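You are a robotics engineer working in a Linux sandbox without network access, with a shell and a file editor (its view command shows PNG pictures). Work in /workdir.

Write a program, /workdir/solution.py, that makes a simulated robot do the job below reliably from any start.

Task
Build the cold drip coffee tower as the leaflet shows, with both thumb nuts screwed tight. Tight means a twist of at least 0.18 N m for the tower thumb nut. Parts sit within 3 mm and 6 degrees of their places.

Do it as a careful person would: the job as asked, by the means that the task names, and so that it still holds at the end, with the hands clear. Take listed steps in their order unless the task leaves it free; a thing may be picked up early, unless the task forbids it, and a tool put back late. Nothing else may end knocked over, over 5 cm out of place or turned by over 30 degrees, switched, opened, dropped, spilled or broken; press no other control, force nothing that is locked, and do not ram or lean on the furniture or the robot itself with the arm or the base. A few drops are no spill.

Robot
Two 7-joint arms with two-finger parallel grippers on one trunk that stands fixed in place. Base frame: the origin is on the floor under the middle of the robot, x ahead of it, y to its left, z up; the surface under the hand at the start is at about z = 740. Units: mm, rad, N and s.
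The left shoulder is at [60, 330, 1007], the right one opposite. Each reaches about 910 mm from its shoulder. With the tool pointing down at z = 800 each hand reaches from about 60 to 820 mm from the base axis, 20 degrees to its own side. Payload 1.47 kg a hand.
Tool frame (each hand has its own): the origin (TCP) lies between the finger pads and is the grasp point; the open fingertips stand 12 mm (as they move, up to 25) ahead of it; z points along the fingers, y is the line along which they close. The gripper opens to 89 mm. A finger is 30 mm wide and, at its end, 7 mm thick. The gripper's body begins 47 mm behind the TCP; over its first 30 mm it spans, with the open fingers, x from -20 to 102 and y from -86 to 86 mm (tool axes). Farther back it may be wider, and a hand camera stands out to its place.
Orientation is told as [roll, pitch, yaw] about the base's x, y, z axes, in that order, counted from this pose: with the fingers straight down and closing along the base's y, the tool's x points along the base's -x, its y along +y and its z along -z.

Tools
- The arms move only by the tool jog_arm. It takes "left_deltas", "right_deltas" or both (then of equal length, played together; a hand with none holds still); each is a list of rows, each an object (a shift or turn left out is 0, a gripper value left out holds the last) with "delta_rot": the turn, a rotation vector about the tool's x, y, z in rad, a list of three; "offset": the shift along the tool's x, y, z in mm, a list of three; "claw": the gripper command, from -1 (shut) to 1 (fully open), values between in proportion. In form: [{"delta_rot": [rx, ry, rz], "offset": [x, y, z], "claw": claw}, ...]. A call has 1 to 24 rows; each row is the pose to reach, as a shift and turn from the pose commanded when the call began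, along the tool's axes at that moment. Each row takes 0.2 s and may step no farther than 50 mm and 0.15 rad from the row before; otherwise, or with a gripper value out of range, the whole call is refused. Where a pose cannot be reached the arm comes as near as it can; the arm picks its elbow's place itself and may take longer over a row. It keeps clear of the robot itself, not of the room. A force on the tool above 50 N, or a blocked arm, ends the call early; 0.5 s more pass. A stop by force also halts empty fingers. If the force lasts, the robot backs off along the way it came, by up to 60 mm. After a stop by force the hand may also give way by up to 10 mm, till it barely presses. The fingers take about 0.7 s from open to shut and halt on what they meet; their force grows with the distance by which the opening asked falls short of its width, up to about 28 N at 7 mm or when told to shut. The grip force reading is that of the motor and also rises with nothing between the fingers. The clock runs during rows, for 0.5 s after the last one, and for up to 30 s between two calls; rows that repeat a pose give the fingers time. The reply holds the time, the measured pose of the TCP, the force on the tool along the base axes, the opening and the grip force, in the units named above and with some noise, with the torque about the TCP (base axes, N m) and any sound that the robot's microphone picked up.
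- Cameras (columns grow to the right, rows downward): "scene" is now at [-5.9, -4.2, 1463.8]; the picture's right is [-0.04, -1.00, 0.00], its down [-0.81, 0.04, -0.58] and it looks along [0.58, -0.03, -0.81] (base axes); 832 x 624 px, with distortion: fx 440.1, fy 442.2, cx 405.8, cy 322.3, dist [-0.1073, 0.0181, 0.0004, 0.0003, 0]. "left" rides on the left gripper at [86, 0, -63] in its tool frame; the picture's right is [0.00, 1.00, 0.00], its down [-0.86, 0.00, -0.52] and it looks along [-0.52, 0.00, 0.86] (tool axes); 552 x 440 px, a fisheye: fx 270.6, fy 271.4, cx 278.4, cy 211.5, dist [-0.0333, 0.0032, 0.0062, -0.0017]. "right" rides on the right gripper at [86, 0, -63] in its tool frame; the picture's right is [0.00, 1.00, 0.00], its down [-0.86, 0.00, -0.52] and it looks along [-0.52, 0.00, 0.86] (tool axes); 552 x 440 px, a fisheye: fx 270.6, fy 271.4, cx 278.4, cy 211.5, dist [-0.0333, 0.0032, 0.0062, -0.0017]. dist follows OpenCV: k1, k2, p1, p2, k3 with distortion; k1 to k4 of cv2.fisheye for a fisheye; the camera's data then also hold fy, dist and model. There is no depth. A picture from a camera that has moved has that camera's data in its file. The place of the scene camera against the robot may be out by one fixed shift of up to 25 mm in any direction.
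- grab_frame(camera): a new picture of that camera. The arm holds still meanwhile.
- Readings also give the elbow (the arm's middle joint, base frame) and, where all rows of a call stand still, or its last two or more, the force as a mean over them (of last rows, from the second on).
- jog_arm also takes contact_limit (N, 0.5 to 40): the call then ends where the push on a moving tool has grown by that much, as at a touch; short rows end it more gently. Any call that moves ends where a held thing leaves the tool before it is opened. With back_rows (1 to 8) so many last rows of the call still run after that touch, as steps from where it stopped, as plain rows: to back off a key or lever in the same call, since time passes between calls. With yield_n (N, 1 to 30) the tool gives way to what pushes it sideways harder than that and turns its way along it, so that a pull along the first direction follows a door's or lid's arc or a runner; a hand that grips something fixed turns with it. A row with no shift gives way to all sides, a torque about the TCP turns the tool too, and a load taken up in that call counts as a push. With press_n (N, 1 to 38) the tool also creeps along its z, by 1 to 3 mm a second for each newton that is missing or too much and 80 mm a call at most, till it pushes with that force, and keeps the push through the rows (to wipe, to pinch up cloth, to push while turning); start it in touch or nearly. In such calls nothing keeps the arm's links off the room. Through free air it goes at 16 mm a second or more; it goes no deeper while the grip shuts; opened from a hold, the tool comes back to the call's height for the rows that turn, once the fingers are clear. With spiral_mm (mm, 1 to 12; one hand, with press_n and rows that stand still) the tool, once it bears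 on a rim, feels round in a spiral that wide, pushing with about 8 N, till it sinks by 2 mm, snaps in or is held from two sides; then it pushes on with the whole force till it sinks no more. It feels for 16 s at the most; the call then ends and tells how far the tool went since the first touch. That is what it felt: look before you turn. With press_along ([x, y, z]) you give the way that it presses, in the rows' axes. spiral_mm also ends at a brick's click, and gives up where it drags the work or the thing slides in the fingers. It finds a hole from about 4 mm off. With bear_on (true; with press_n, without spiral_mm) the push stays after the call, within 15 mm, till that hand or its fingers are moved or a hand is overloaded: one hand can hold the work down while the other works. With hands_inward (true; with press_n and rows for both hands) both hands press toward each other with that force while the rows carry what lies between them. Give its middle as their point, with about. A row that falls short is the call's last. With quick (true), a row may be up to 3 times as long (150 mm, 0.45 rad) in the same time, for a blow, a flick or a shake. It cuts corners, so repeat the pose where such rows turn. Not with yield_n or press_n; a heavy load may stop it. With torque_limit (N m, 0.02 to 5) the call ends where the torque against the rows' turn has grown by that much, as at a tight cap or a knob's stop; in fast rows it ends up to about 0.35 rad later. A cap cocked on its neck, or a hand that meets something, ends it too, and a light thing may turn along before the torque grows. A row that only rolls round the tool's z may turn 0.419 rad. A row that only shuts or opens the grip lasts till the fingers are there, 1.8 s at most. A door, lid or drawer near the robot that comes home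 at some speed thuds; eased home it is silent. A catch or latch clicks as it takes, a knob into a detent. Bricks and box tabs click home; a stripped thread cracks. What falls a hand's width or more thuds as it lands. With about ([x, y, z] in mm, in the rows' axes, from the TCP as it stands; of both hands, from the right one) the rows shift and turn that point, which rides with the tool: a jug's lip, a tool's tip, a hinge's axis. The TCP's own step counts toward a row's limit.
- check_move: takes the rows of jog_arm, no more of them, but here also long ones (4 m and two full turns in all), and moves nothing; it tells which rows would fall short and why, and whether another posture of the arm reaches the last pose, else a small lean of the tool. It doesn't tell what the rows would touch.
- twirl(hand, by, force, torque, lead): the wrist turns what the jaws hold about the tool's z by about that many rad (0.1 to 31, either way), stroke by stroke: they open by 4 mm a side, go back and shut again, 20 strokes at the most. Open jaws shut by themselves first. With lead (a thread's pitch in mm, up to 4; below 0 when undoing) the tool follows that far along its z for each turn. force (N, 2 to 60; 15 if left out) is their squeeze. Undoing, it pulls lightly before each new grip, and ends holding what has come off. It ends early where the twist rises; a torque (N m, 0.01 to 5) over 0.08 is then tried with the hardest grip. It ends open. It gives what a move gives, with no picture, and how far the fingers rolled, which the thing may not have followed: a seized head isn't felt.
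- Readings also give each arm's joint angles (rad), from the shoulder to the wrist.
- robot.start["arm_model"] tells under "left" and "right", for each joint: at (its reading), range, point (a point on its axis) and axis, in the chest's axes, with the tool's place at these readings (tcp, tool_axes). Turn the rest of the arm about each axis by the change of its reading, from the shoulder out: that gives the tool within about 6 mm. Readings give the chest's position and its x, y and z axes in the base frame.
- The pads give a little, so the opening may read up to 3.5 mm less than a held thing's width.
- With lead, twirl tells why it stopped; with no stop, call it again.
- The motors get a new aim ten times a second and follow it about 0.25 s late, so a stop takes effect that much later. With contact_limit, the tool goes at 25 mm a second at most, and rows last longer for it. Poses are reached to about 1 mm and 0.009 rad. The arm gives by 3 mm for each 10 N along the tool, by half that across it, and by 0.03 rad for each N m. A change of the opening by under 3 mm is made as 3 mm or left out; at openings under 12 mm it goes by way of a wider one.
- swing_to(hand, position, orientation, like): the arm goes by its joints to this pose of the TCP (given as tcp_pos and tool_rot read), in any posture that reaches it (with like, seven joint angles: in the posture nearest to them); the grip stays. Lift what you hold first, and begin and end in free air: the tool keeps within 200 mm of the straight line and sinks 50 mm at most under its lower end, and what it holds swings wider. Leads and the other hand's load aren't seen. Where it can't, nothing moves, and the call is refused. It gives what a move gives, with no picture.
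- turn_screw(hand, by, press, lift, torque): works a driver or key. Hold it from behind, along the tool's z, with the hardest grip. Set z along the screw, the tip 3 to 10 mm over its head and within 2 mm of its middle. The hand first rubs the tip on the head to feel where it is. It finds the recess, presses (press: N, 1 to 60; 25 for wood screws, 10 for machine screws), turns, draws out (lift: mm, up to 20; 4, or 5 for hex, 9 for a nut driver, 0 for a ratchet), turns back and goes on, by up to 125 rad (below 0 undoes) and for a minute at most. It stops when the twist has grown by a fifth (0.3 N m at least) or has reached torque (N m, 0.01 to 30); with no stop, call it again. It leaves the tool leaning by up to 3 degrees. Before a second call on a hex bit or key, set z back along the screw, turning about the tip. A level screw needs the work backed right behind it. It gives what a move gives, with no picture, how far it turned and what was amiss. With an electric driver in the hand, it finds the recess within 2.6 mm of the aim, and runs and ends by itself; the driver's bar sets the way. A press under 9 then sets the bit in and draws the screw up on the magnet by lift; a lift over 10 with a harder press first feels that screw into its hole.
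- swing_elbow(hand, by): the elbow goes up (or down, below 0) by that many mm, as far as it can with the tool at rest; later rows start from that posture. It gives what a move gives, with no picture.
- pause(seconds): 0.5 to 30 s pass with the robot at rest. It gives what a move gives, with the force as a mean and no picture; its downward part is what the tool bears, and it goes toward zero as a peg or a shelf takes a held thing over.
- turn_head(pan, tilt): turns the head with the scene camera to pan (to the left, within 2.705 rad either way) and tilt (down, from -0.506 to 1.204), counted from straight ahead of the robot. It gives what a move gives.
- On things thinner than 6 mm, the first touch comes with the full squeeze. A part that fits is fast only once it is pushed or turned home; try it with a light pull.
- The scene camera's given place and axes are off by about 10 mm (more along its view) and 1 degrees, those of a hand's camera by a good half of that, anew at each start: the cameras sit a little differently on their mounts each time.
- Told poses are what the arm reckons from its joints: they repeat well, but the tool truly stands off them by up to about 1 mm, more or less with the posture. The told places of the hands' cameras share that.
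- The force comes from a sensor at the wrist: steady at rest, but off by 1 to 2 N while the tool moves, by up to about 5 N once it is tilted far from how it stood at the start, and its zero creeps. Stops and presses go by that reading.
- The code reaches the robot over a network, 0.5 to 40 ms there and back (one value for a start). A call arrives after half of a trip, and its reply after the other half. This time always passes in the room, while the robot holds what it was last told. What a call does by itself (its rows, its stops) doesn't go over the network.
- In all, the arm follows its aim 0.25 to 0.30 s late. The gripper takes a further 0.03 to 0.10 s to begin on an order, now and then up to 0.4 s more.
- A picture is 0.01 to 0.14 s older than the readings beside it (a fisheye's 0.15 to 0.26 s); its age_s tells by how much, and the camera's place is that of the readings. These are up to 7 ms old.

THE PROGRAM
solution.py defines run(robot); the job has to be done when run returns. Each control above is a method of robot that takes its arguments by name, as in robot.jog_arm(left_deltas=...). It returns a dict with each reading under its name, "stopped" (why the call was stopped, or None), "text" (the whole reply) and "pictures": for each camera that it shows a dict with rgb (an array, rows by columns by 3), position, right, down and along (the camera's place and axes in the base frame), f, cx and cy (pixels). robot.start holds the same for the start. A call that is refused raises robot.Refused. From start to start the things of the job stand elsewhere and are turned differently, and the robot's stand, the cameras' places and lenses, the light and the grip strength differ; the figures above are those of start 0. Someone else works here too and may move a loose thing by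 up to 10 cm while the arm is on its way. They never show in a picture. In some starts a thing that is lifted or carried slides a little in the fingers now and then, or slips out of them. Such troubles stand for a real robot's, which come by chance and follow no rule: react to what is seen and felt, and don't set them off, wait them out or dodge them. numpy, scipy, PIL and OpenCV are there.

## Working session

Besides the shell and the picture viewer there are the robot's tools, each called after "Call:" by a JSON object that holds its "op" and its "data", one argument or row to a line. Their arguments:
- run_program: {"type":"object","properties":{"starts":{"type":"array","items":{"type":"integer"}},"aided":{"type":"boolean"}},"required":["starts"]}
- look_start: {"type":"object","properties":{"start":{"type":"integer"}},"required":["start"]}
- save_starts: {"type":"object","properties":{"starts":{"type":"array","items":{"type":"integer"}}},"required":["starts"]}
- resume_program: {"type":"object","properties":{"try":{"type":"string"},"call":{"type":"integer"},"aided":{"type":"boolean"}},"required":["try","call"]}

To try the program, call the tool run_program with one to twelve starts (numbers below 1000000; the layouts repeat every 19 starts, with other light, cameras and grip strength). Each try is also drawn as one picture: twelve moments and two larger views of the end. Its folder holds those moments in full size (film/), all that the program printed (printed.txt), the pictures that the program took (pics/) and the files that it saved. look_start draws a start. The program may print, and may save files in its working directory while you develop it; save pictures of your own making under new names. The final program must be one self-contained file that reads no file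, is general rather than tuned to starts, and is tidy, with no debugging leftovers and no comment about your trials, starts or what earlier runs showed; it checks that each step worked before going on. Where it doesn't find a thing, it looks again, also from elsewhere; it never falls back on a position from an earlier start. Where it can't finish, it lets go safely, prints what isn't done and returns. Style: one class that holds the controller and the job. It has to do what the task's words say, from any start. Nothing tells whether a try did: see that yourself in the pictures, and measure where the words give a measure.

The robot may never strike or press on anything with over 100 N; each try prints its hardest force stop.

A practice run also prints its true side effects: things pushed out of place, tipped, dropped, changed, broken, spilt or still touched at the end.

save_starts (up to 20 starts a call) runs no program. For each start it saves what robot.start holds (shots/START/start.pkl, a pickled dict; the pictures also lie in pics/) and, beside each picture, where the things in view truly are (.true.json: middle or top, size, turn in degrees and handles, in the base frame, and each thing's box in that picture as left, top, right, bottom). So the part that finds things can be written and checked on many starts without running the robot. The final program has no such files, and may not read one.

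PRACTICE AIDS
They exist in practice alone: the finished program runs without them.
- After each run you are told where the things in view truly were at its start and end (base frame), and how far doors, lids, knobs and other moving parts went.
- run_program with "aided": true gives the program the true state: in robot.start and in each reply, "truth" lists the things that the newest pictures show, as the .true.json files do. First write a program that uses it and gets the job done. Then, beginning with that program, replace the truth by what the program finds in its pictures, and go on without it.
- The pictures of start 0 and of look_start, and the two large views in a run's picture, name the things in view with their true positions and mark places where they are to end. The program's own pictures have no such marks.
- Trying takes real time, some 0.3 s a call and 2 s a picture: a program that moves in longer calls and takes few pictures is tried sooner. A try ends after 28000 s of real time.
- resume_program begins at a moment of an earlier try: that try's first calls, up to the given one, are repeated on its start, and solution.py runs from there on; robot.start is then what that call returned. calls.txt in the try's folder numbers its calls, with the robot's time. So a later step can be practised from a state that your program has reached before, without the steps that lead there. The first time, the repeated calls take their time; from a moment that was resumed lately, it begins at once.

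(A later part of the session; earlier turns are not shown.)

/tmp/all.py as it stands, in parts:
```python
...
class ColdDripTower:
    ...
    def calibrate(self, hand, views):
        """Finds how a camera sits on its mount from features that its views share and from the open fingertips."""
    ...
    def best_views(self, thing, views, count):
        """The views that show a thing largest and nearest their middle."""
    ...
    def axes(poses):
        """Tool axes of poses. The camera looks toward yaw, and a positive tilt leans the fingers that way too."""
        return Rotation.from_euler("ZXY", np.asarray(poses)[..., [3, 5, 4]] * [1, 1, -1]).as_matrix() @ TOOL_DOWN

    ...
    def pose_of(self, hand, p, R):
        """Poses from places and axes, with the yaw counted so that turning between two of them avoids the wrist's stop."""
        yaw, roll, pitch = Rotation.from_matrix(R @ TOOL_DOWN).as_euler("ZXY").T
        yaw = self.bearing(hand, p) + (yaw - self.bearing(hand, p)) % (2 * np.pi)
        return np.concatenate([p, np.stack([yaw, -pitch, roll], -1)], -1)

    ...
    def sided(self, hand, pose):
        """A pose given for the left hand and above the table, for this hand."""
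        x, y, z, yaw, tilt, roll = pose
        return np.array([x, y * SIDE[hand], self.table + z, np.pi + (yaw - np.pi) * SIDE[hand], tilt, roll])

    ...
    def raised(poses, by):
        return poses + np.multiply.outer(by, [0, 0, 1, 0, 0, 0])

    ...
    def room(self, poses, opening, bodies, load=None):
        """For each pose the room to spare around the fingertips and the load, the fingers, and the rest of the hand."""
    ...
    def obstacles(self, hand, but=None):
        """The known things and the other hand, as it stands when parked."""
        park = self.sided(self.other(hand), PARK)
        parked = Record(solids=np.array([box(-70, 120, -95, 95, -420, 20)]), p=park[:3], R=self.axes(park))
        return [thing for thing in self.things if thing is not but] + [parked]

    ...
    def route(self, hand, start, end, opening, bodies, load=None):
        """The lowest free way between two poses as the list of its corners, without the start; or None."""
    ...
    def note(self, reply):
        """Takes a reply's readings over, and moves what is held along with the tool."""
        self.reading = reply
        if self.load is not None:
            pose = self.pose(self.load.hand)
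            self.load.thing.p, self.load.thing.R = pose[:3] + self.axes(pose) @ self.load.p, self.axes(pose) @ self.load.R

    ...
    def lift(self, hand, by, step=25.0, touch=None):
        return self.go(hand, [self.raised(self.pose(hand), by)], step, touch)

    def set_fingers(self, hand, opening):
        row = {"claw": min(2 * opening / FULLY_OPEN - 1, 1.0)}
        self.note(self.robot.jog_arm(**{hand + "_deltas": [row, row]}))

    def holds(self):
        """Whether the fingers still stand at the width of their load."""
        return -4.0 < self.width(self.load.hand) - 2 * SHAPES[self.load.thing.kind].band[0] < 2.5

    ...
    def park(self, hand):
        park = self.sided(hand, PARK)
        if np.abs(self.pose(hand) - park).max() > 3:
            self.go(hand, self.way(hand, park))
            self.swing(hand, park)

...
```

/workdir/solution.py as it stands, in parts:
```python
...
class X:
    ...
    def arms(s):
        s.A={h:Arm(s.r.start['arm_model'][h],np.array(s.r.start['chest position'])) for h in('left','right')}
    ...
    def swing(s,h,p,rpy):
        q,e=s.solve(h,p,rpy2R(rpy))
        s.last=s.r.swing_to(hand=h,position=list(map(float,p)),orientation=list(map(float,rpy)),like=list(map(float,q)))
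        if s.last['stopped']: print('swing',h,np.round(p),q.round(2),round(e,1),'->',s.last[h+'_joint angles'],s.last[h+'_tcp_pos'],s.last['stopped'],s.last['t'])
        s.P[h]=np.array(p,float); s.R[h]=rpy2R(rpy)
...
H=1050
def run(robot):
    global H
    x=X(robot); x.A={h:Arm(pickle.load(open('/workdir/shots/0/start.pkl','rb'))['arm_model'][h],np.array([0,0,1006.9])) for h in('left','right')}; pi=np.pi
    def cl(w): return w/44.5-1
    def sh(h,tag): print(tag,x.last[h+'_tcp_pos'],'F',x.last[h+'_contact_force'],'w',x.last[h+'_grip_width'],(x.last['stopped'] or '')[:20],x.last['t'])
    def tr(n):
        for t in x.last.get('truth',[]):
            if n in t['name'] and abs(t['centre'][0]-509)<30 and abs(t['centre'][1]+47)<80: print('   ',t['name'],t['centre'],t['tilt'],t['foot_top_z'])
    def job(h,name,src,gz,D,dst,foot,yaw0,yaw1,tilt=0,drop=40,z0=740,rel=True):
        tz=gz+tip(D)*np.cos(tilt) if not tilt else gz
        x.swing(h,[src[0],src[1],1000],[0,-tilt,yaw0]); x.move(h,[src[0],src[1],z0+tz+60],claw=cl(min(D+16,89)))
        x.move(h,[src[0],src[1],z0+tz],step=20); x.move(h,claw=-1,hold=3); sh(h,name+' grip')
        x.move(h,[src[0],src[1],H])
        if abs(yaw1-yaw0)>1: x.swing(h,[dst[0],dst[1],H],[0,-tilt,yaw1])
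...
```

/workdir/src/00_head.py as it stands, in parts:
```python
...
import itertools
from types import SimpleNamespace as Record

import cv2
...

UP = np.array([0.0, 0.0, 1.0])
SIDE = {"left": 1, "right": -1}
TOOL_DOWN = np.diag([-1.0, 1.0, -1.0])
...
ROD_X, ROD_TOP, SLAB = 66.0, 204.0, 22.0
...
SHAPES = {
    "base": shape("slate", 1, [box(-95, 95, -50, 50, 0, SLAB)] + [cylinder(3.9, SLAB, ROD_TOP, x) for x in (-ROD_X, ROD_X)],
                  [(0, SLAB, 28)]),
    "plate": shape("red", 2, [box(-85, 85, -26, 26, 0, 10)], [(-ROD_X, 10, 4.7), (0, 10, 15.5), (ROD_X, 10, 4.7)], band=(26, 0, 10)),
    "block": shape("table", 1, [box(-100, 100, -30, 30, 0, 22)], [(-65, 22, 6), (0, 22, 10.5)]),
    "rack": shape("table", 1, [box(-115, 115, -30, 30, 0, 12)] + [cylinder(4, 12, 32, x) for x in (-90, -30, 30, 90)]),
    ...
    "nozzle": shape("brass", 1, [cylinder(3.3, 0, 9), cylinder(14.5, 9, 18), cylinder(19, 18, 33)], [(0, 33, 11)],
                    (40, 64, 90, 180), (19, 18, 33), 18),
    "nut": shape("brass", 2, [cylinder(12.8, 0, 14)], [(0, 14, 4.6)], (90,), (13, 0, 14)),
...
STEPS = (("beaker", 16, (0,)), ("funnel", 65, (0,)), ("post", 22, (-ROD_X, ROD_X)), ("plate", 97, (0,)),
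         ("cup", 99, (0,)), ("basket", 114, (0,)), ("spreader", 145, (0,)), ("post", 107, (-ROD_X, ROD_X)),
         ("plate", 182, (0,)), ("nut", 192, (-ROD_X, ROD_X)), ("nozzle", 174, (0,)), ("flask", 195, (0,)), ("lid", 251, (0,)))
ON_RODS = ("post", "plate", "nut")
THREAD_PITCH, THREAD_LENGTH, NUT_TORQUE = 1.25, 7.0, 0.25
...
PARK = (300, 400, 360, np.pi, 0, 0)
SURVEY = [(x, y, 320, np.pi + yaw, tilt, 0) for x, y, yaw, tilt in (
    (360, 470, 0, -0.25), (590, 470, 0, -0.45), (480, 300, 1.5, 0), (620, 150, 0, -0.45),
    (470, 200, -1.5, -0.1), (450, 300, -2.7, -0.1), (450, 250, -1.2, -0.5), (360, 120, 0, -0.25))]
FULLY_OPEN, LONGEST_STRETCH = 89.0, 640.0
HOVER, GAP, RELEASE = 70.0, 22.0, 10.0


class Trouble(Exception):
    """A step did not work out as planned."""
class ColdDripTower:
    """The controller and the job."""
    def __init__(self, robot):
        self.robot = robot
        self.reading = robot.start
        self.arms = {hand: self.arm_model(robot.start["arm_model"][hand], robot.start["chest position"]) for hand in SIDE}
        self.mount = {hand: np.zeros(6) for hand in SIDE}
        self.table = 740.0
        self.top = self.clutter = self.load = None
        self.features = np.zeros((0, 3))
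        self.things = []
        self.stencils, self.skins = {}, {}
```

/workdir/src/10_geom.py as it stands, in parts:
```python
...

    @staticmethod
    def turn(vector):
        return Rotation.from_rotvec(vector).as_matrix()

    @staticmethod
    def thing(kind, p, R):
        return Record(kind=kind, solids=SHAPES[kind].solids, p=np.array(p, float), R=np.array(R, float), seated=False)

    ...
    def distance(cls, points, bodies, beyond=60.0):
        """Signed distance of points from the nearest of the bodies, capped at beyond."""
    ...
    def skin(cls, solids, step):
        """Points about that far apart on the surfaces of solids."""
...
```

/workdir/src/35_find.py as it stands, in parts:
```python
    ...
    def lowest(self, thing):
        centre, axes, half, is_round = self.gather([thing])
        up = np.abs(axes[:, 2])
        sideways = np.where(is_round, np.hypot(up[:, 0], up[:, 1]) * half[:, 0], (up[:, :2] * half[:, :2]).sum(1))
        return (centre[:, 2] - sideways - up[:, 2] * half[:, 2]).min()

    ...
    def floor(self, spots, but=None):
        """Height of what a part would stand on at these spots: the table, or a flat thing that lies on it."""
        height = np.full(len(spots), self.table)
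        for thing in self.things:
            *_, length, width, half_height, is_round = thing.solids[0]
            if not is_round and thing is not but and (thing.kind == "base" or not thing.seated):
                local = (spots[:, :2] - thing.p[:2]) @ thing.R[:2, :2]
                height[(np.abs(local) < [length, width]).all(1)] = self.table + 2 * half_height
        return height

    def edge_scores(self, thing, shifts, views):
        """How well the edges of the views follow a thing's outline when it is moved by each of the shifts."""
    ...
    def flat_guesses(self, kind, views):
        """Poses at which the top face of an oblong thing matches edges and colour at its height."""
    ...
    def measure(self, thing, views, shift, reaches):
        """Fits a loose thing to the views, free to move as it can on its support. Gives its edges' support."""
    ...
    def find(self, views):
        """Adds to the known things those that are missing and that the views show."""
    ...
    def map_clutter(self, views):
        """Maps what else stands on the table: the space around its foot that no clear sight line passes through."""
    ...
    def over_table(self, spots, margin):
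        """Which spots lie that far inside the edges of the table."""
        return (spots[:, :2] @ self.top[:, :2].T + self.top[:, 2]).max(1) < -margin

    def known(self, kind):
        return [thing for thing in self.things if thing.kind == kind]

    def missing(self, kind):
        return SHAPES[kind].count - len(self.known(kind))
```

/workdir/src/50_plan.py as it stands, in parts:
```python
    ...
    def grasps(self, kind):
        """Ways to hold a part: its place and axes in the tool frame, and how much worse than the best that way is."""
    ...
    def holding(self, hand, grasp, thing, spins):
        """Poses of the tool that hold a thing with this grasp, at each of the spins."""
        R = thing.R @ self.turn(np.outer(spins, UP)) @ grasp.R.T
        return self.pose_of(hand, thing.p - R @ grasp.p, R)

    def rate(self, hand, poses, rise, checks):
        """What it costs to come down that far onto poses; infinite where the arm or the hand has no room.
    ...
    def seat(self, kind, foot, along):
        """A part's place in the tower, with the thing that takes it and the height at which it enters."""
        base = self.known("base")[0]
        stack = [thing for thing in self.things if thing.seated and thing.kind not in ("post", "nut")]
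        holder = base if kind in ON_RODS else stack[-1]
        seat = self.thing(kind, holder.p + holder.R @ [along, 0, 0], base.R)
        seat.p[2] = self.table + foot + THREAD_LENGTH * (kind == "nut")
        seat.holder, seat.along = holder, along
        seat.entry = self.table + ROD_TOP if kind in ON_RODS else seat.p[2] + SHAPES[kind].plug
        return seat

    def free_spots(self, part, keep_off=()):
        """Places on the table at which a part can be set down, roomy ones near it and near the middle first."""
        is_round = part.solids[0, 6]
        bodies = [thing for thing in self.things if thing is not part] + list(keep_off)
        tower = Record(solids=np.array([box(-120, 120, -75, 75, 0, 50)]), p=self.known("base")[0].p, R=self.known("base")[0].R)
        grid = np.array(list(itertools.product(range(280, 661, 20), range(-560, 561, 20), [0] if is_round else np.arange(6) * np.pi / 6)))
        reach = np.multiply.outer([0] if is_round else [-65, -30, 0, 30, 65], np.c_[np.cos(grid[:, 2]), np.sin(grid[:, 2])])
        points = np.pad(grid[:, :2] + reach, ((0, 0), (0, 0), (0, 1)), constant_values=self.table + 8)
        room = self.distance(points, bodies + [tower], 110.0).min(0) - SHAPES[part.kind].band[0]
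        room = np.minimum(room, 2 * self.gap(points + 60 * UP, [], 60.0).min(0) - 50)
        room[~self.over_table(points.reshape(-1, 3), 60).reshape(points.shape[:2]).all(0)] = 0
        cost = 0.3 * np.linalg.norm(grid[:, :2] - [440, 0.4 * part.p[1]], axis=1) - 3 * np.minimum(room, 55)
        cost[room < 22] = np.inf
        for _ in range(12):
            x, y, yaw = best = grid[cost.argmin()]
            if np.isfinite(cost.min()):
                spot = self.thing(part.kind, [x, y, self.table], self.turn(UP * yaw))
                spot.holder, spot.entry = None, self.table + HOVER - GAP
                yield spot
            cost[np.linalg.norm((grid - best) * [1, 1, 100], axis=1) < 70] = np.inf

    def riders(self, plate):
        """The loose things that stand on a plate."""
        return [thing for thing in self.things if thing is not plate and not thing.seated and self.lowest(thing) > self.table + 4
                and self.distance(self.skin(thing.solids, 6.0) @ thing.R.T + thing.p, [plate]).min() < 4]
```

```bash
cd /workdir; python - <<'E'
s=open('src/00_head.py').read()
s=s.replace("(40, 64, 90, 180), (19, 18, 33), 18)","(40, 64, 90, 180), (19, 18, 33), 9)")
s=s.replace("HOVER, GAP, RELEASE = 70.0, 22.0, 10.0\n",'''HOVER, GAP, RELEASE, TOUCH = 70.0, 22.0, 10.0, 4.5
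NUT_REACH, TRAIL = 662.0, 124.0
SURVEY_SHIFTS = ((0, 0, 0, 0, 0, 0), (-40, 60, -50, 0.5, 0.2, 0), (20, -50, -70, -0.5, -0.1, 0))
PECKS = [(0, 0)] + [(r * np.cos(a), r * np.sin(a)) for r, n in ((1.1, 6), (2.2, 11)) for a in np.arange(n) * 2 * np.pi / n]
''')
s=s.replace("        self.things = []\n","        self.things, self.tower = [], []\n")
open('src/00_head.py','w').write(s)
s=open('src/50_plan.py').read()
s=s.replace('''        base = self.known("base")[0]
        stack = [thing for thing in self.things if thing.seated and thing.kind not in ("post", "nut")]
        holder = base if kind in ON_RODS else stack[-1]
''','''        base = self.tower[0]
        holder = base if kind in ON_RODS else [thing for thing in self.tower if thing.kind not in ("post", "nut")][-1]
''')
s=s.replace('p=self.known("base")[0].p, R=self.known("base")[0].R)','p=self.tower[0].p, R=self.tower[0].R)')
s=s.replace("not thing.seated and self.lowest","thing in self.loose() and self.lowest")
s+='''    def shifted(self, things, place, yaw):
        """Copies of things, moved along with the base to that place and yaw."""
        base = self.tower[0]
        turn = self.turn(UP * yaw) @ base.R.T
        return [self.thing(thing.kind, turn @ (thing.p - base.p) + np.r_[place[:2], base.p[2]], turn @ thing.R) for thing in things]

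    def in_reach(self, base, margin=0.0):
        """Whether an upright tool gets onto both rods of a base, as it has to for the nuts."""
        rods = base.p + np.outer([-ROD_X, ROD_X], base.R[:, 0])
        reach = np.min([np.linalg.norm(rods[:, :2] - arm.points[0, :2], axis=1) for arm in self.arms.values()], 0)
        return reach.max() < NUT_REACH - margin

    def pulls(self):
        """Ways to bring the base within reach by one of its rods, short and unhindered ones first.

        The base may keep its yaw or swing in behind the rod like a trailer, so both need room.
        """
        base, pulls = self.tower[0], []
        yaw, outline = self.yaw(base), self.skin(base.solids[:1], 10.0)
        for along, angle in itertools.product((-ROD_X, ROD_X), np.radians(np.arange(-90, 91, 15))):
            direction, swept = self.turn(UP * (yaw + angle))[:, 0] * np.sign(along), []
            for length in range(20, 301, 20):
                for turn in (0, angle - 2 * np.arctan(np.tan(angle / 2) * np.exp(-length / TRAIL))):
                    place = base.p + along * base.R[:, 0] + length * direction - along * self.turn(UP * (yaw + turn))[:, 0]
                    swept += self.shifted([base], place, yaw + turn)
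                if all(self.in_reach(end, 12.0) for end in swept[-2:]):
                    points = np.vstack([outline @ body.R.T + body.p for body in swept])
                    blockers = [thing for thing in self.loose() if self.distance(points, [thing], 15.0).min() < 8]
                    if (self.over_table(points, 10).all() and self.gap(points + 25 * UP, [], 20.0).min() > 8
                            and all(SHAPES[thing.kind].band for thing in blockers)):
                        cost = length + 100 * abs(turn) + sum(250 + 200 * (thing.kind in ("nozzle", "plate")) for thing in blockers)
                        pulls.append(Record(cost=cost, along=along, shift=length * direction, swept=swept, blockers=blockers))
                    break
        return sorted(pulls, key=lambda pull: pull.cost)

    def plan_pull(self, pull):
        """The hand and the pose with which to take the rod for a pull, or None."""
        rod, loose, options = self.seat("post", SLAB, pull.along), self.loose(), []
        rise, spins = rod.entry - rod.p[2] - 20, self.spins(rod)
        for hand, grasp in itertools.product(SIDE, [grasp for grasp in self.grasps("post") if grasp.tilt > 0.55][:6]):
            poses = self.holding(hand, grasp, rod, spins)
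            others = [body for body in self.obstacles(hand) if all(body is not thing for thing in self.tower + pull.blockers)]
            cost = grasp.penalty + self.rate(hand, poses, rise, [(38, others + self.tower)])
            for end in pull.swept[-2:]:
                cost += self.rate(hand, poses + np.r_[pull.shift, 0, 0, 0], rise, [(38, others + self.shifted(self.tower, end.p, self.yaw(end)))]) / 2
            for share in np.linspace(0, 1, len(pull.swept) // 2 + 1):
                cost[self.room(poses + np.r_[share * pull.shift, 0, 0, 0], 38, others).min(1) < 0] = np.inf
            options.append(Record(cost=cost.min(), hand=hand, pose=poses[cost.argmin()], rise=rise))
        best = min(options, key=lambda option: option.cost)
        return best if np.isfinite(best.cost) else None

'''
s=s.replace("rod, loose, options = self.seat(\"post\", SLAB, pull.along), self.loose(), []","rod, options = self.seat(\"post\", SLAB, pull.along), []")
open('src/50_plan.py','w').write(s)
s=open('src/35_find.py').read()
s=s.replace('''    def missing(self, kind):''','''    def loose(self, kind=None):
        """The things, or those of one kind, that are not part of the tower."""
        return [thing for thing in self.things if thing not in self.tower and kind in (None, thing.kind)]

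    def missing(self, kind):''')
s=s.replace('(thing.kind == "base" or not thing.seated)','thing not in self.tower[1:]')
open('src/35_find.py','w').write(s)
s=open('src/10_geom.py').read()
s=s.replace("R=np.array(R, float), seated=False)","R=np.array(R, float))")
s=s.replace('''    @staticmethod
    def middle(thing):''','''    @staticmethod
    def yaw(thing):
        return np.arctan2(thing.R[1, 0], thing.R[0, 0])

    @staticmethod
    def middle(thing):''')
open('src/10_geom.py','w').write(s)
s=open('src/00_head.py').read()
s=s.replace("from types import SimpleNamespace as Record\n","")
s=s.replace('''UP = np.array([0.0, 0.0, 1.0])
''','''Record = type("Record", (), {"__init__": lambda self, **fields: vars(self).update(fields)})
UP = np.array([0.0, 0.0, 1.0])
''')
open('src/00_head.py','w').write(s)
E
cat > src/55_track.py <<'E'
    # ------------------------------------------------------------------ keeping track

    def sweep(self, hand, shift):
        """Pictures of the table from those survey poses that a hand gets to."""
        views = []
        for pose in SURVEY:
            for extra in (0, 45):
                end = self.raised(self.sided(hand, np.add(pose, shift)), extra)
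                path = self.route(hand, self.pose(hand), end, self.width(hand), self.obstacles(hand))
                if path:
                    self.go(hand, path)
                    views.append(self.look(hand))
                    break
        self.park(hand)
        return views

    def survey(self, seat=None):
        """Looks over the table, from new places each time, until it is known where every part is."""
        views = []
        for shift in SURVEY_SHIFTS:
            for hand in SIDE:
                new = self.sweep(hand, shift)
                if not self.mount[hand].any():
                    self.calibrate(hand, new)
                views += new
            if self.tower:
                self.find_tower(views)
            for thing in self.loose():
                if self.measure(thing, views, 2.0, (3, 2)) < 0.85 * thing.score - 0.05:
                    self.things.remove(thing)
            if seat and self.missing(seat.kind) and self.sits(self.seat(seat.kind, seat.foot, seat.along), views):
                self.record(seat)
            self.find(views)
            self.tower = self.tower or self.known("base")
            error = np.median([self.lowest(thing) - self.table for thing in self.loose() + self.tower[:1]] or [0])
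            self.table += error * (abs(error) > 4 and self.clutter is None)
            for thing in self.loose() + self.tower[:1]:
                self.settle(thing)
            if self.tower and not any(self.missing(kind) for kind, _, _ in STEPS):
                break
        if not self.tower:
            raise Trouble("the base was not found")
        if self.clutter is None:
            self.map_clutter(views)

    def settle(self, thing):
        """Rids a measured pose of small errors, by laying the thing flat on what bears it."""
        lean = np.arccos(np.clip(thing.R[2, 2], -1, 1))
        if abs(lean - np.pi / 2) < 0.05 and thing.kind != "nozzle":
            middle = self.middle(thing)
            thing.R = self.turn(UP * np.arctan2(thing.R[1, 2], thing.R[0, 2])) @ self.turn([0, np.pi / 2, 0])
            thing.p += middle - self.middle(thing)
        elif lean < 0.02:
            thing.R = self.turn(UP * self.yaw(thing))
        floor = self.floor(self.middle(thing)[None], thing)[0] if thing.solids[0, 6] else self.table
        if abs(self.lowest(thing) - floor) < 4:
            thing.p[2] += floor - self.lowest(thing)

    def fit_tower(self, views, shift):
        """Fits the tower as a whole to the views, keeping its heights. Gives its edges' support."""
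        others, heights = self.loose(), [thing.p[2] for thing in self.tower]
        self.fit(self.tower, views, [1e-4, 1e-4, 0.01 * shift, shift, shift, 0.3], (6, 4, 3, 2), others)
        for thing, height in zip(self.tower, heights):
            thing.p[2] = height
        return self.support(self.tower, views, others)[0]

    def find_tower(self, views):
        """Follows the tower to where the views show it."""
        base = self.tower[0]
        if self.fit_tower(self.best_views(base, views, 7), 3.0) > 0.36:
            return
        guesses = self.flat_guesses("base", views) + [self.thing("base", base.p, base.R)]
        self.things.remove(base)
        best = max(guesses, key=lambda guess: self.measure(guess, views, 4.0, (4, 3, 2)))
        self.things.append(base)
        turn = (self.yaw(best) - self.yaw(base) + np.pi / 2) % np.pi - np.pi / 2
        for thing, moved in zip(self.tower, self.shifted(self.tower, best.p, self.yaw(base) + turn)):
            thing.p, thing.R = moved.p, moved.R
        self.fit_tower(self.best_views(base, views, 7), 3.0)

    def confirm(self, part, view):
        """Measures a part from close by, and makes sure that nothing near it has been moved."""
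        if self.measure(part, [view], 4.0, (8, 5, 3, 2)) < 0.35:
            raise Trouble(f"the {part.kind} is no longer where it was")
        self.settle(part)

    def gauge(self, view):
        """Measures how the load sits in the fingers, where it may have slid or turned."""
        load, pose = self.load, self.pose(self.load.hand)
        tool, part, others = self.axes(pose), load.thing, self.tower
        shifts = np.mgrid[-14:15, :1, -14:15].reshape(3, -1).T @ tool.T
        slid = []
        for angle in np.linspace(-0.4, 0.4, 17):
            turn, grip = self.turn(tool[:, 1] * angle), pose[:3] + 15 * tool[:, 2]
            trial = self.thing(part.kind, turn @ (part.p - grip) + grip, turn @ part.R)
            scores = self.edge_scores(trial, shifts, [view])
            trial.p, trial.score = trial.p + shifts[scores.argmax()], scores.max()
            slid.append(trial)
        kept, slid = self.thing(part.kind, part.p, part.R), max(slid, key=lambda trial: trial.score)
        self.fit([kept], [view], [0.004, 0.004, 0.004, 1.0, 0.5, 0.7], (4, 3, 2, 1.5), others, tool)
        self.fit([slid], [view], [0.004, 0.04, 0.004, 1.0, 0.5, 1.0], (4, 3, 2, 1.5), others, tool)
        kept.score, slid.score = self.support([kept], [view], others)[0], self.support([slid], [view], others)[0]
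        best = slid if slid.score > kept.score + 0.06 else kept
        if best.score < 0.25:
            raise Trouble(f"the {part.kind} does not sit in the fingers as it should")
        part.p, part.R = best.p, best.R
        load.p, load.R = tool.T @ (part.p - pose[:3]), tool.T @ part.R

    def sight(self, seat, views):
        """Measures where a seat is, on the tower as a whole and then on the thing that takes the part."""
        if self.fit_tower(views, 3.0) < 0.25:
            raise Trouble("the tower is no longer where it was")
        holder, height = seat.holder, seat.holder.p[2]
        others = [thing for thing in self.things if thing is not holder]
        self.fit([holder], views, [1e-4, 1e-4, 1e-4 if holder.solids[0, 6] else 0.01, 0.8, 0.8, 0.3], (3, 2, 1.5), others)
        holder.p[2] = height
        seat.p[:2], seat.R = (holder.p + seat.along * holder.R[:, 0])[:2], self.tower[0].R

    def sits(self, seat, views):
        """Whether the views show a part at its final place in a seat."""
        home = np.r_[seat.p[:2], self.table + seat.foot]
        part = self.thing(seat.kind, home, seat.R)
        views = self.best_views(part, views, 7)
        self.fit([part], views, [0.02, 0.02, 0.01, 1.5, 1.5, 1.5], (5, 3, 2), self.tower)
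        return self.support([part], views, self.tower)[0] > 0.3 and np.linalg.norm(part.p - home) < 3.0 and part.R[2, 2] > np.cos(0.1)

    def record(self, seat):
        """Enters the part of a seat as built in."""
        seat = self.seat(seat.kind, seat.foot, seat.along)
        part = self.thing(seat.kind, np.r_[seat.p[:2], self.table + seat.foot], seat.R)
        self.things.append(part)
        self.tower.append(part)

E
sed -i 's/seat.holder, seat.along = holder, along/seat.holder, seat.foot, seat.along = holder, foot, along/' src/50_plan.py
cat > src/60_job.py <<'E'
    # ------------------------------------------------------------------ handling parts

    def pick(self, plan):
        hand, part = plan.hand, plan.part
        self.go(hand, self.way(hand, self.raised(plan.pick, HOVER)))
        self.set_fingers(hand, plan.opening)
        part.p, part.R = plan.stance.p, plan.stance.R
        self.confirm(part, self.look(hand))
        pose = self.holding(hand, plan.grasp, part, [plan.spin])[0]
        self.go(hand, [self.raised(pose, HOVER - 5)])
        if self.go(hand, [pose], 4.0, touch=6.0):
            raise Trouble(f"the fingers met something on the way to the {part.kind}")
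        self.set_fingers(hand, 0)
        pose = self.pose(hand)
        tool = self.axes(pose)
        self.load = Record(hand=hand, thing=part, R=tool.T @ part.R, p=tool.T @ (part.p - pose[:3]))
        self.load.p[1] -= (tool.T @ (self.middle(part) - pose[:3]))[1]
        if not self.holds():
            raise Trouble(f"the fingers missed the {part.kind}")
        self.lift(hand, HOVER, 14.0)

    def over(self, seat, foot):
        """The pose of the tool that holds its load upright over a seat, with the foot at that height."""
        hand, part = self.load.hand, self.load.thing
        upright = self.turn(np.cross(part.R[:, 2], UP) / np.sinc(np.arccos(min(part.R[2, 2], 1)) / np.pi))
        twist = 0 if part.solids[0, 6] else (self.yaw(seat) - self.yaw(part) + np.pi / 2) % np.pi - np.pi / 2
        R = self.turn(UP * twist) @ upright @ self.axes(self.pose(hand))
        return self.pose_of(hand, np.r_[seat.p[:2], foot] - R @ self.load.p, R)

    def sink(self, foot, step):
        """Lowers the load until its foot is at that height or it meets something. Tells whether it met something."""
        depth = self.load.thing.p[2] - foot
        count = int(np.ceil(depth / step / 22))
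        return any(self.lift(self.load.hand, -depth / count, step, TOUCH * (1 + (step > 2))) for _ in range(count))

    def aim_at(self, seat, views):
        """Brings the load just over a seat, looking and correcting until little is left to correct."""
        hand = self.load.hand
        for _ in range(4):
            views.append(self.look(hand))
            self.gauge(views[-1])
            self.sight(seat, views[-3:])
            here, pose = self.pose(hand), self.over(seat, seat.entry + 7)
            bodies = self.obstacles(hand, self.load.thing)
            if self.room(self.raised(pose, np.linspace(0, seat.p[2] - seat.entry - 7, 8)), self.width(hand), bodies).min() < -1.5:
                raise Trouble(f"the {seat.kind} has slid too far to be set in")
            if self.go(hand, [np.r_[pose[:2], max(here[2], pose[2]), pose[3:]], pose], 5.0, touch=8.0):
                raise Trouble(f"the {seat.kind} met something over its seat")
            if np.linalg.norm((pose - here)[:3]) < 2:
                return

    def enter(self, seat):
        """Feels for the mouth of a seat around the place where it was seen. Tells whether the load is in it."""
        hand, part = self.load.hand, self.load.thing
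        aim = self.over(seat, seat.entry + 2.5)
        for i, peck in enumerate(PECKS):
            twist = 0 if part.solids[0, 6] else 0.012 * (0, 1, -1)[i % 3]
            self.go(hand, [np.r_[self.pose(hand)[:2], aim[2], self.pose(hand)[3:]], aim + np.r_[peck, 0, twist, 0, 0]], 5.0)
            for _ in range(1 if i else 2):
                self.sink(seat.entry - 4.5, 1.0)
                if part.p[2] < seat.entry - 3:
                    return True
        return False

    def insert(self, plan, seat):
        """Takes the load to its seat in the tower and lowers it all the way in."""
        hand, part = plan.hand, plan.part
        path = self.way(hand, self.raised(plan.place, plan.rise))
        if len(path) > 1 and np.allclose(path[-2][:2], path[-1][:2]):
            path.pop()
        self.go(hand, path, 30.0)
        for _ in range(2):
            self.aim_at(seat, [])
            if self.enter(seat):
                break
            self.lift(hand, GAP)
        else:
            raise Trouble(f"the {part.kind} did not enter its seat")
        for _ in range(5):
            if part.p[2] > seat.p[2] + 14:
                self.sink(seat.p[2] + 7, 4.0)
            self.sink(max(seat.p[2] - 2.5, part.p[2] - 20), 1.0)
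            if part.p[2] < seat.p[2] + 1.8:
                return
        raise Trouble(f"the {part.kind} sticks before it is home")

    def let_go(self, rise):
        """Opens the fingers and draws the hand back. Gives a picture taken on the way."""
        hand, width = self.load.hand, 2 * SHAPES[self.load.thing.kind].band[0]
        self.load = None
        self.set_fingers(hand, width + RELEASE)
        self.lift(hand, min(rise, 35.0), 8.0)
        view = self.look(hand)
        if rise > 35:
            self.lift(hand, rise - 35)
        return view

    def tighten(self, hand):
        """Runs the held nut down its thread until the twist has twice risen to the torque."""
        home, tight = self.pose(hand)[2] - THREAD_LENGTH, 0
        load, self.load = self.load, None
        for _ in range(10):
            left = self.pose(hand)[2] - home
            turns = max(left / THREAD_PITCH, 0.0)
            self.note(self.robot.twirl(hand=hand, by=min(2 * np.pi * turns, 31.0) if left > 0.5 else 12.0, force=15,
                                       torque=NUT_TORQUE, lead=THREAD_PITCH if left > 0.5 else 0))
            tight = tight + 1 if "torque asked for" in (self.reading["stopped"] or "") else 0
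            if tight == 2:
                break
        self.load = load
        return tight == 2

    def set_down(self, spots):
        """Stands the load on the table at the first of these spots that it can be taken to."""
        hand, part = self.load.hand, self.load.thing
        width, bodies = self.width(hand), self.obstacles(hand, part)
        for spot in spots:
            places = self.holding(hand, self.load, spot, self.spins(spot))
            cost = self.rate(hand, self.raised(places, 1.0), HOVER, [(width, bodies), (width + RELEASE, bodies + [spot])])
            above = self.raised(places[(cost + 0.1 * np.abs(places[:, 3] - self.pose(hand)[3])).argmin()], HOVER)
            path = np.isfinite(cost.min()) and self.route(hand, self.pose(hand), above, width, bodies, self.load)
            if path:
                self.go(hand, path, 30.0)
                self.gauge(self.look(hand))
                self.go(hand, [self.over(spot, self.table + HOVER - 5)])
                if self.sink(self.table + 7, 4.0):
                    self.lift(hand, HOVER)
                    continue
                self.sink(self.table - 2.5, 1.0)
                view = self.let_go(HOVER)
                part.p[2], part.R = self.table, spot.R
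                self.confirm(part, view)
                self.park(hand)
                return
        raise Trouble(f"there is no place to set the {part.kind} down")

    def relocate(self, part, seat=None, keep_off=()):
        """Moves a part to a free spot; with a seat, to one from which it can be taken there. Tells whether it did."""
        for rider in self.riders(part) if part.kind == "plate" else ():
            if not self.relocate(rider, keep_off=keep_off):
                return False
        for spot in self.free_spots(part, keep_off):
            pose, plan = (part.p, part.R), self.plan([part], spot)
            part.p, part.R = spot.p, spot.R
            fine = plan and (seat is None or self.plan([part], seat))
            part.p, part.R = pose
            if fine:
                self.pick(plan)
                self.set_down([spot])
                return True
        return False

    def make_way(self, seat):
        """Moves one thing so that a part for the seat can be taken there: what stands on it, itself or a neighbour."""
        parts = self.loose(seat.kind)
        for part in parts:
            if part.kind == "plate" and self.riders(part) and self.relocate(self.riders(part)[0]):
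                return
        for part in parts:
            if self.relocate(part, seat):
                return
        nearby = [(self.distance(self.middle(thing)[None], parts, 200.0)[0], i, thing) for i, thing in enumerate(self.loose())
                  if SHAPES[thing.kind].band and thing not in parts]
        if not any(self.relocate(thing) for gap, _, thing in sorted(nearby)[:3] if gap < 110):
            raise Trouble(f"no {seat.kind} can be taken to its seat")

    def drag_base(self):
        """Pulls the base toward the robot by one of its rods, after clearing its way."""
        for pull in self.pulls()[:12]:
            plan = self.plan_pull(pull)
            if plan and all(self.relocate(thing, keep_off=pull.swept) for thing in pull.blockers):
                break
        else:
            raise Trouble("the base can't be brought within reach")
        hand, base = plan.hand, self.tower[0]
        self.go(hand, self.way(hand, self.raised(plan.pose, plan.rise)))
        self.set_fingers(hand, 38)
        rod = self.seat("post", SLAB, pull.along)
        before = rod.p.copy()
        self.sight(rod, [self.look(hand)])
        pose = plan.pose + np.r_[rod.p - before, 0, 0, 0]
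        if self.go(hand, [self.raised(pose, plan.rise), pose], 5.0, touch=6.0):
            raise Trouble("the fingers met something on the way down the rod")
        self.set_fingers(hand, 0)
        self.go(hand, [pose + np.r_[pull.shift, 0, 0, 0]], 5.0, touch=25.0)
        self.set_fingers(hand, 38)
        end = pull.swept[-1]
        for thing, moved in zip(self.tower, self.shifted(self.tower, end.p, self.yaw(end))):
            thing.p, thing.R = moved.p, moved.R
        self.lift(hand, plan.rise, 12.0)
        self.park(hand)
        self.survey()

    # ------------------------------------------------------------------ the job

    def install(self, kind, foot, along):
        """Carries out one step of the leaflet."""
        for _ in range(4):
            if not self.in_reach(self.tower[0]) and not any(thing.kind in ON_RODS for thing in self.tower):
                self.drag_base()
        seat = self.seat(kind, foot, along)
        if not self.loose(kind):
            raise Trouble(f"no {kind} was found")
        for _ in range(6):
            plan = self.plan([part for part in self.loose(kind) if kind != "plate" or not self.riders(part)], seat)
            if plan:
                break
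            self.make_way(seat)
        else:
            raise Trouble(f"no {kind} can be taken to its seat")
        self.pick(plan)
        self.insert(plan, seat)
        tight = kind != "nut" or self.tighten(plan.hand)
        self.things.remove(plan.part)
        view = self.let_go(plan.rise)
        if not (tight and self.sits(seat, [view])):
            raise Trouble(f"the {kind} does not sit as it should")
        self.record(seat)
        self.park(plan.hand)

    def clear_hands(self):
        """Sets down what is held and parks both hands."""
        if self.load is not None:
            hand, part = self.load.hand, self.load.thing
            if self.holds():
                if self.distance(np.r_[part.p[:2], self.table][None], self.tower[:1])[0] < 40:
                    self.lift(hand, max(self.table + ROD_TOP + GAP - part.p[2], 5.0), 10.0)
                self.set_down(self.free_spots(part))
            else:
                self.load = None
                self.things.remove(part)
                self.set_fingers(hand, 2 * SHAPES[part.kind].band[0] + RELEASE)
        for hand in SIDE:
            if self.route(hand, self.pose(hand), self.sided(hand, PARK), self.width(hand), self.obstacles(hand)) is None:
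                self.lift(hand, max(self.table + 300 - self.pose(hand)[2], 20.0), 10.0)
            self.park(hand)

    def build(self):
        steps = [(kind, foot, along) for kind, foot, places in STEPS for along in places]
        for hand in SIDE:
            self.lift(hand, self.table + PARK[2] - self.pose(hand)[2])
        for hand in SIDE:
            self.swing(hand, self.sided(hand, PARK))
        setbacks, sure = np.zeros(len(steps) + 1, int), False
        while len(self.tower) <= len(steps) and setbacks.max() < 6:
            step = max(len(self.tower) - 1, 0)
            try:
                if sure:
                    self.install(*steps[step])
                else:
                    self.clear_hands()
                    self.survey(self.tower and self.seat(*steps[step]))
                    sure = True
            except (Trouble, self.robot.Refused) as trouble:
                print(f"Setback: {trouble}")
                setbacks[step] += 1
                sure = False
        try:
            self.clear_hands()
        except (Trouble, self.robot.Refused) as trouble:
            print(f"The hands could not be parked: {trouble}")
        left = [kind for kind, _, _ in steps[max(len(self.tower) - 1, 0):]]
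        print("Not built in: " + ", ".join(left) if left else "The tower is built and both nuts are tight.")

E
cat > src/99_tail.py <<'E'

def run(robot):
    ColdDripTower(robot).build()
E
cat > exp.py <<'E'

# ======================= development only =======================
import os, pickle, sys, time, traceback
class Counter:
    def __init__(s, robot, n): s._r, s.n, s.start, s.Refused = robot, n, robot.start, robot.Refused
    def __getattr__(s, name):
        f = getattr(s._r, name)
        def call(**kw):
            s.n += 1
            r = f(**kw); s.last = r
            if name == 'check_move': LOG.write(f"   #{s.n} check {r['text'][:150]!r}\n")
            elif name != 'grab_frame':
                h = kw.get('hand') or [k for k in kw if k.endswith('_deltas')][0][:-7]
                LOG.write(f"   #{s.n} {name} {h[0]} t{r['t']:.0f} {r[h+'_tcp_pos']} {r[h+'_tool_rot']} F{r[h+'_contact_force']} w{r[h+'_grip_width']} {kw.get('contact_limit','')} {(r['stopped'] or '')[:60]}"+(f" q{r[h+'_joint angles']}" if name=='swing_to' or not kw.get('contact_limit') else '')+"\n")
            else: s.pics = s.__dict__.get('pics', 0) + 1; LOG.write(f"   #{s.n} pic {kw['camera']} no.{s.pics}\n")
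            LOG.flush()
            return r
        return call
def log(*a): LOG.write(' '.join(map(str, a)) + '\n'); LOG.flush()
def plain(x):
    if isinstance(x, Record): return {'__rec__': {k: plain(v) for k, v in vars(x).items()}}
    return x
STATE = ('mount', 'table', 'top', 'clutter', 'features')
def dump(T):
    return dict({k: getattr(T, k) for k in STATE}, arms={h: vars(a) for h, a in T.arms.items()}, things=[vars(t) for t in T.things], tower=[T.things.index(t) for t in T.tower])
def restore(T, d):
    for k in STATE: setattr(T, k, d[k])
    T.arms = {h: Record(**a) for h, a in d['arms'].items()}; T.things = [Record(**t) for t in d['things']]; T.tower = [T.things[i] for i in d['tower']]
def short(t): return f"{t.kind}{np.round(t.p,1)}t{np.degrees(np.arccos(np.clip(t.R[2,2],-1,1))):.1f}"
class Dev(ColdDripTower):
    def install(s, kind, foot, along):
        log(f"== {kind} {foot} {along} call {s.robot.n} real {time.time()-T0:.0f}"); print(kind, end=' ')
        d = dump(s)
        if os.path.exists('clutter.pkl'): d['clutter'] = None
        else: pickle.dump(s.clutter.astype(np.float32) if s.clutter is not None else None, open('clutter.pkl', 'wb')); d['clutter'] = None
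        pickle.dump(d, open(f'state_{s.robot.n}.pkl', 'wb'))
        super().install(kind, foot, along)
    def survey(s, *a):
        log('== survey', s.robot.n); super().survey(*a); log('found', ' '.join(f"{short(t)}s{getattr(t,'score',0):.2f}" for t in s.things), 'missing', [k for k in SHAPES if s.missing(k)], s.table)
    def pick(s, p):
        log(f"pick {p.hand} {short(p.part)} tilt {np.degrees(p.grasp.tilt):.0f} grasp {p.grasp.p.round(1)} open {p.opening} pick {p.pick.round(2)} place {p.place.round(2)}"); super().pick(p)
    def support(s, things, views, others=()):
        r = super().support(things, views, others); who = sys._getframe(1).f_code.co_name
        if who == 'measure': who = sys._getframe(2).f_code.co_name
        if who in ('confirm', 'gauge', 'fit_tower', 'sits', 'moved_near'): log(f"  {who} {short(things[0])} s{r[0]:.2f} n{r[1]}")
        return r
    def look(s, hand):
        v = super().look(hand)
        if s.tower: pickle.dump(dict(things=[vars(t).copy() for t in s.things], mount=s.mount, opening=v.opening, tower=[s.things.index(t) for t in s.tower]), open(f'look_{s.robot.pics}.pkl', 'wb'))
        return v
    def gauge(s, view):
        a = s.load.p.copy(); super().gauge(view); log(f"  load {s.load.p.round(1)} change {(s.load.p-a).round(1)}")
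    def sight(s, seat, views):
        super().sight(seat, views); log(f"  seat {seat.p.round(1)} yaw {s.yaw(seat):.3f}")
    def sink(s, foot, step):
        r = super().sink(foot, step); log(f"  sink to {foot:.1f} -> {s.load.thing.p.round(1)} {r}"); return r
    def clear_hands(s):
        log('== clear', s.robot.n); super().clear_hands()
def run(robot):
    global LOG, T0, print
    LOG, T0 = open('log.txt', 'w'), time.time(); np.set_printoptions(suppress=True, linewidth=200)
    import builtins
    def print(*a, **k): builtins.print(*a, **k); k or log('!!', *a)
    try:
        if 'arm_model' in robot.start and robot.start['t'] == 0: Dev(Counter(robot, 0)).build()
        else:
            d, n = open('/workdir/resume.txt').read().split(); st = pickle.load(open(f'/workdir/runs/{d}/state_{n}.pkl', 'rb'))
            st['clutter'] = pickle.load(open(f'/workdir/runs/{d}/clutter.pkl', 'rb'))
            robot.start = dict(pickle.load(open('/workdir/shots/0/start.pkl', 'rb')), **robot.start)
            T = Dev(Counter(robot, int(n))); restore(T, st); T.build_on()
    except Exception:
        log(traceback.format_exc()); raise
    log('real', time.time() - T0)
E
python - <<'E'
s=open('/workdir/src/60_job.py').read()
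s=s.replace('''    def build(self):
        steps = [(kind, foot, along) for kind, foot, places in STEPS for along in places]
        for hand in SIDE:
            self.lift(hand, self.table + PARK[2] - self.pose(hand)[2])
        for hand in SIDE:
            self.swing(hand, self.sided(hand, PARK))
        setbacks, sure = np.zeros(len(steps) + 1, int), False
''','''    def unfold(self):
        """Takes both arms from where they start to where they park."""
        for hand in SIDE:
            self.lift(hand, self.table + PARK[2] - self.pose(hand)[2])
        for hand in SIDE:
            self.swing(hand, self.sided(hand, PARK))

    def build(self):
        """Works through the leaflet. After each setback it frees its hands and looks over the table again."""
        steps = [(kind, foot, along) for kind, foot, places in STEPS for along in places]
        setbacks, sure = np.zeros(len(steps) + 1, int), bool(self.tower)
''')
open('/workdir/src/60_job.py','w').write(s)
open('/workdir/src/99_tail.py','w').write('''
def run(robot):
    tower = ColdDripTower(robot)
    tower.unfold()
    tower.build()
''')
s=open('/workdir/exp.py').read()
s=s.replace("Dev(Counter(robot, 0)).build()","T = Dev(Counter(robot, 0)); T.unfold(); T.build()").replace("T.build_on()","T.build()")
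open('/workdir/exp.py','w').write(s)
E
cat > build.sh <<'E'
#!/bin/bash
cd /workdir; cat src/*.py > solution.py; [ "$1" = exp ] && cat exp.py >> solution.py; python -m py_compile solution.py && wc -l solution.py
E
chmod +x build.sh; ./build.sh exp; cat runs/017_start0/calls.txt | head -12; ls runs/017_start0
```

```text
1580 solution.py
1 1.0 s jog_arm
2 1.8 s jog_arm
3 5.3 s swing_to
4 8.5 s swing_to
5 10.3 s swing_to
6 11.7 s jog_arm
7 12.8 s jog_arm
8 14.4 s jog_arm
9 16.2 s jog_arm
10 19.1 s swing_to
11 21.7 s jog_arm
12 21.7 s grab_frame
calls.txt
film
film.png
printed.txt
solution.py
```

Call:
{"op": "run_program", "data": {
  "starts": [0],
  "aided": true
}}

```text
start 0: the program ran to its end; ended at 1273 s after 505 calls; force stops 0; side effects: none; picture: runs/018_start0/film.png
truly, at the start (base frame, mm): drip tower base middle [509.0, -47.0, 842.0], turned -96.0 degrees; coffee beaker middle [523.0, 457.0, 767.0], turned 58.0 degrees; beaker funnel middle [371.0, 109.0, 747.0], turned 177.0 degrees; amber filter cup middle [351.0, -115.0, 761.0], turned -4.0 degrees; mesh basket middle [400.0, -218.0, 758.0], turned 19.0 degrees; spreader lid middle [419.0, -505.0, 748.0], turned 18.0 degrees; brass drip nozzle middle [564.0, -383.0, 756.0], turned -107.0 degrees; blue water flask middle [398.0, -326.0, 771.0], turned 105.0 degrees; wooden flask lid middle [482.0, -361.0, 775.0], turned -90.0 degrees; tower post middle [443.0, 124.0, 777.0], turned -5.0 degrees; tower post middle [307.0, 191.0, 777.0], turned -175.0 degrees; tower post middle [692.0, 254.0, 777.0], turned 36.0 degrees; tower post middle [432.0, 235.0, 787.0], turned 7.0 degrees; tower plate middle [437.0, 270.0, 745.0], turned -94.0 degrees; tower plate middle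 [658.0, -241.0, 745.0], turned -81.0 degrees; tower thumb nut middle [661.0, 111.0, 747.0], turned -5.0 degrees
truly, at the end (base frame, mm): drip tower base middle [509.0, -47.0, 842.0], turned -96.0 degrees; coffee beaker middle [510.0, -47.0, 783.0], turned 53.0 degrees; beaker funnel middle [510.0, -48.0, 812.0], turned -177.0 degrees; amber filter cup middle [509.0, -47.0, 860.0], turned 1.0 degrees; mesh basket middle [509.0, -46.0, 872.0], turned 24.0 degrees; spreader lid middle [509.0, -46.0, 893.0], turned 24.0 degrees; brass drip nozzle middle [510.0, -46.0, 930.0], turned -101.0 degrees; blue water flask middle [510.0, -46.0, 966.0], turned 99.0 degrees; wooden flask lid middle [511.0, -46.0, 1004.0], turned -95.0 degrees; tower post middle [516.0, 19.0, 799.0], turned 54.0 degrees; tower post middle [502.0, -113.0, 884.0], turned -171.0 degrees; tower post middle [516.0, 19.0, 884.0], turned 41.0 degrees; tower post middle [503.0, -112.0, 799.0], turned -97.0 degrees; tower plate middle [509.0, -46.0, 927.0], turned -96.0 degrees; tower plate middle [508.0, -46.0, 842.0], turned -96.0 degrees; tower thumb nut middle [502.0, -113.0, 939.0], turned -17.0 degrees
beaker funnel post Setback: the post has slid too far to be set in
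post post plate cup basket spreader post post plate nut nut nozzle flask lid The tower is built and both nuts are tight.
```

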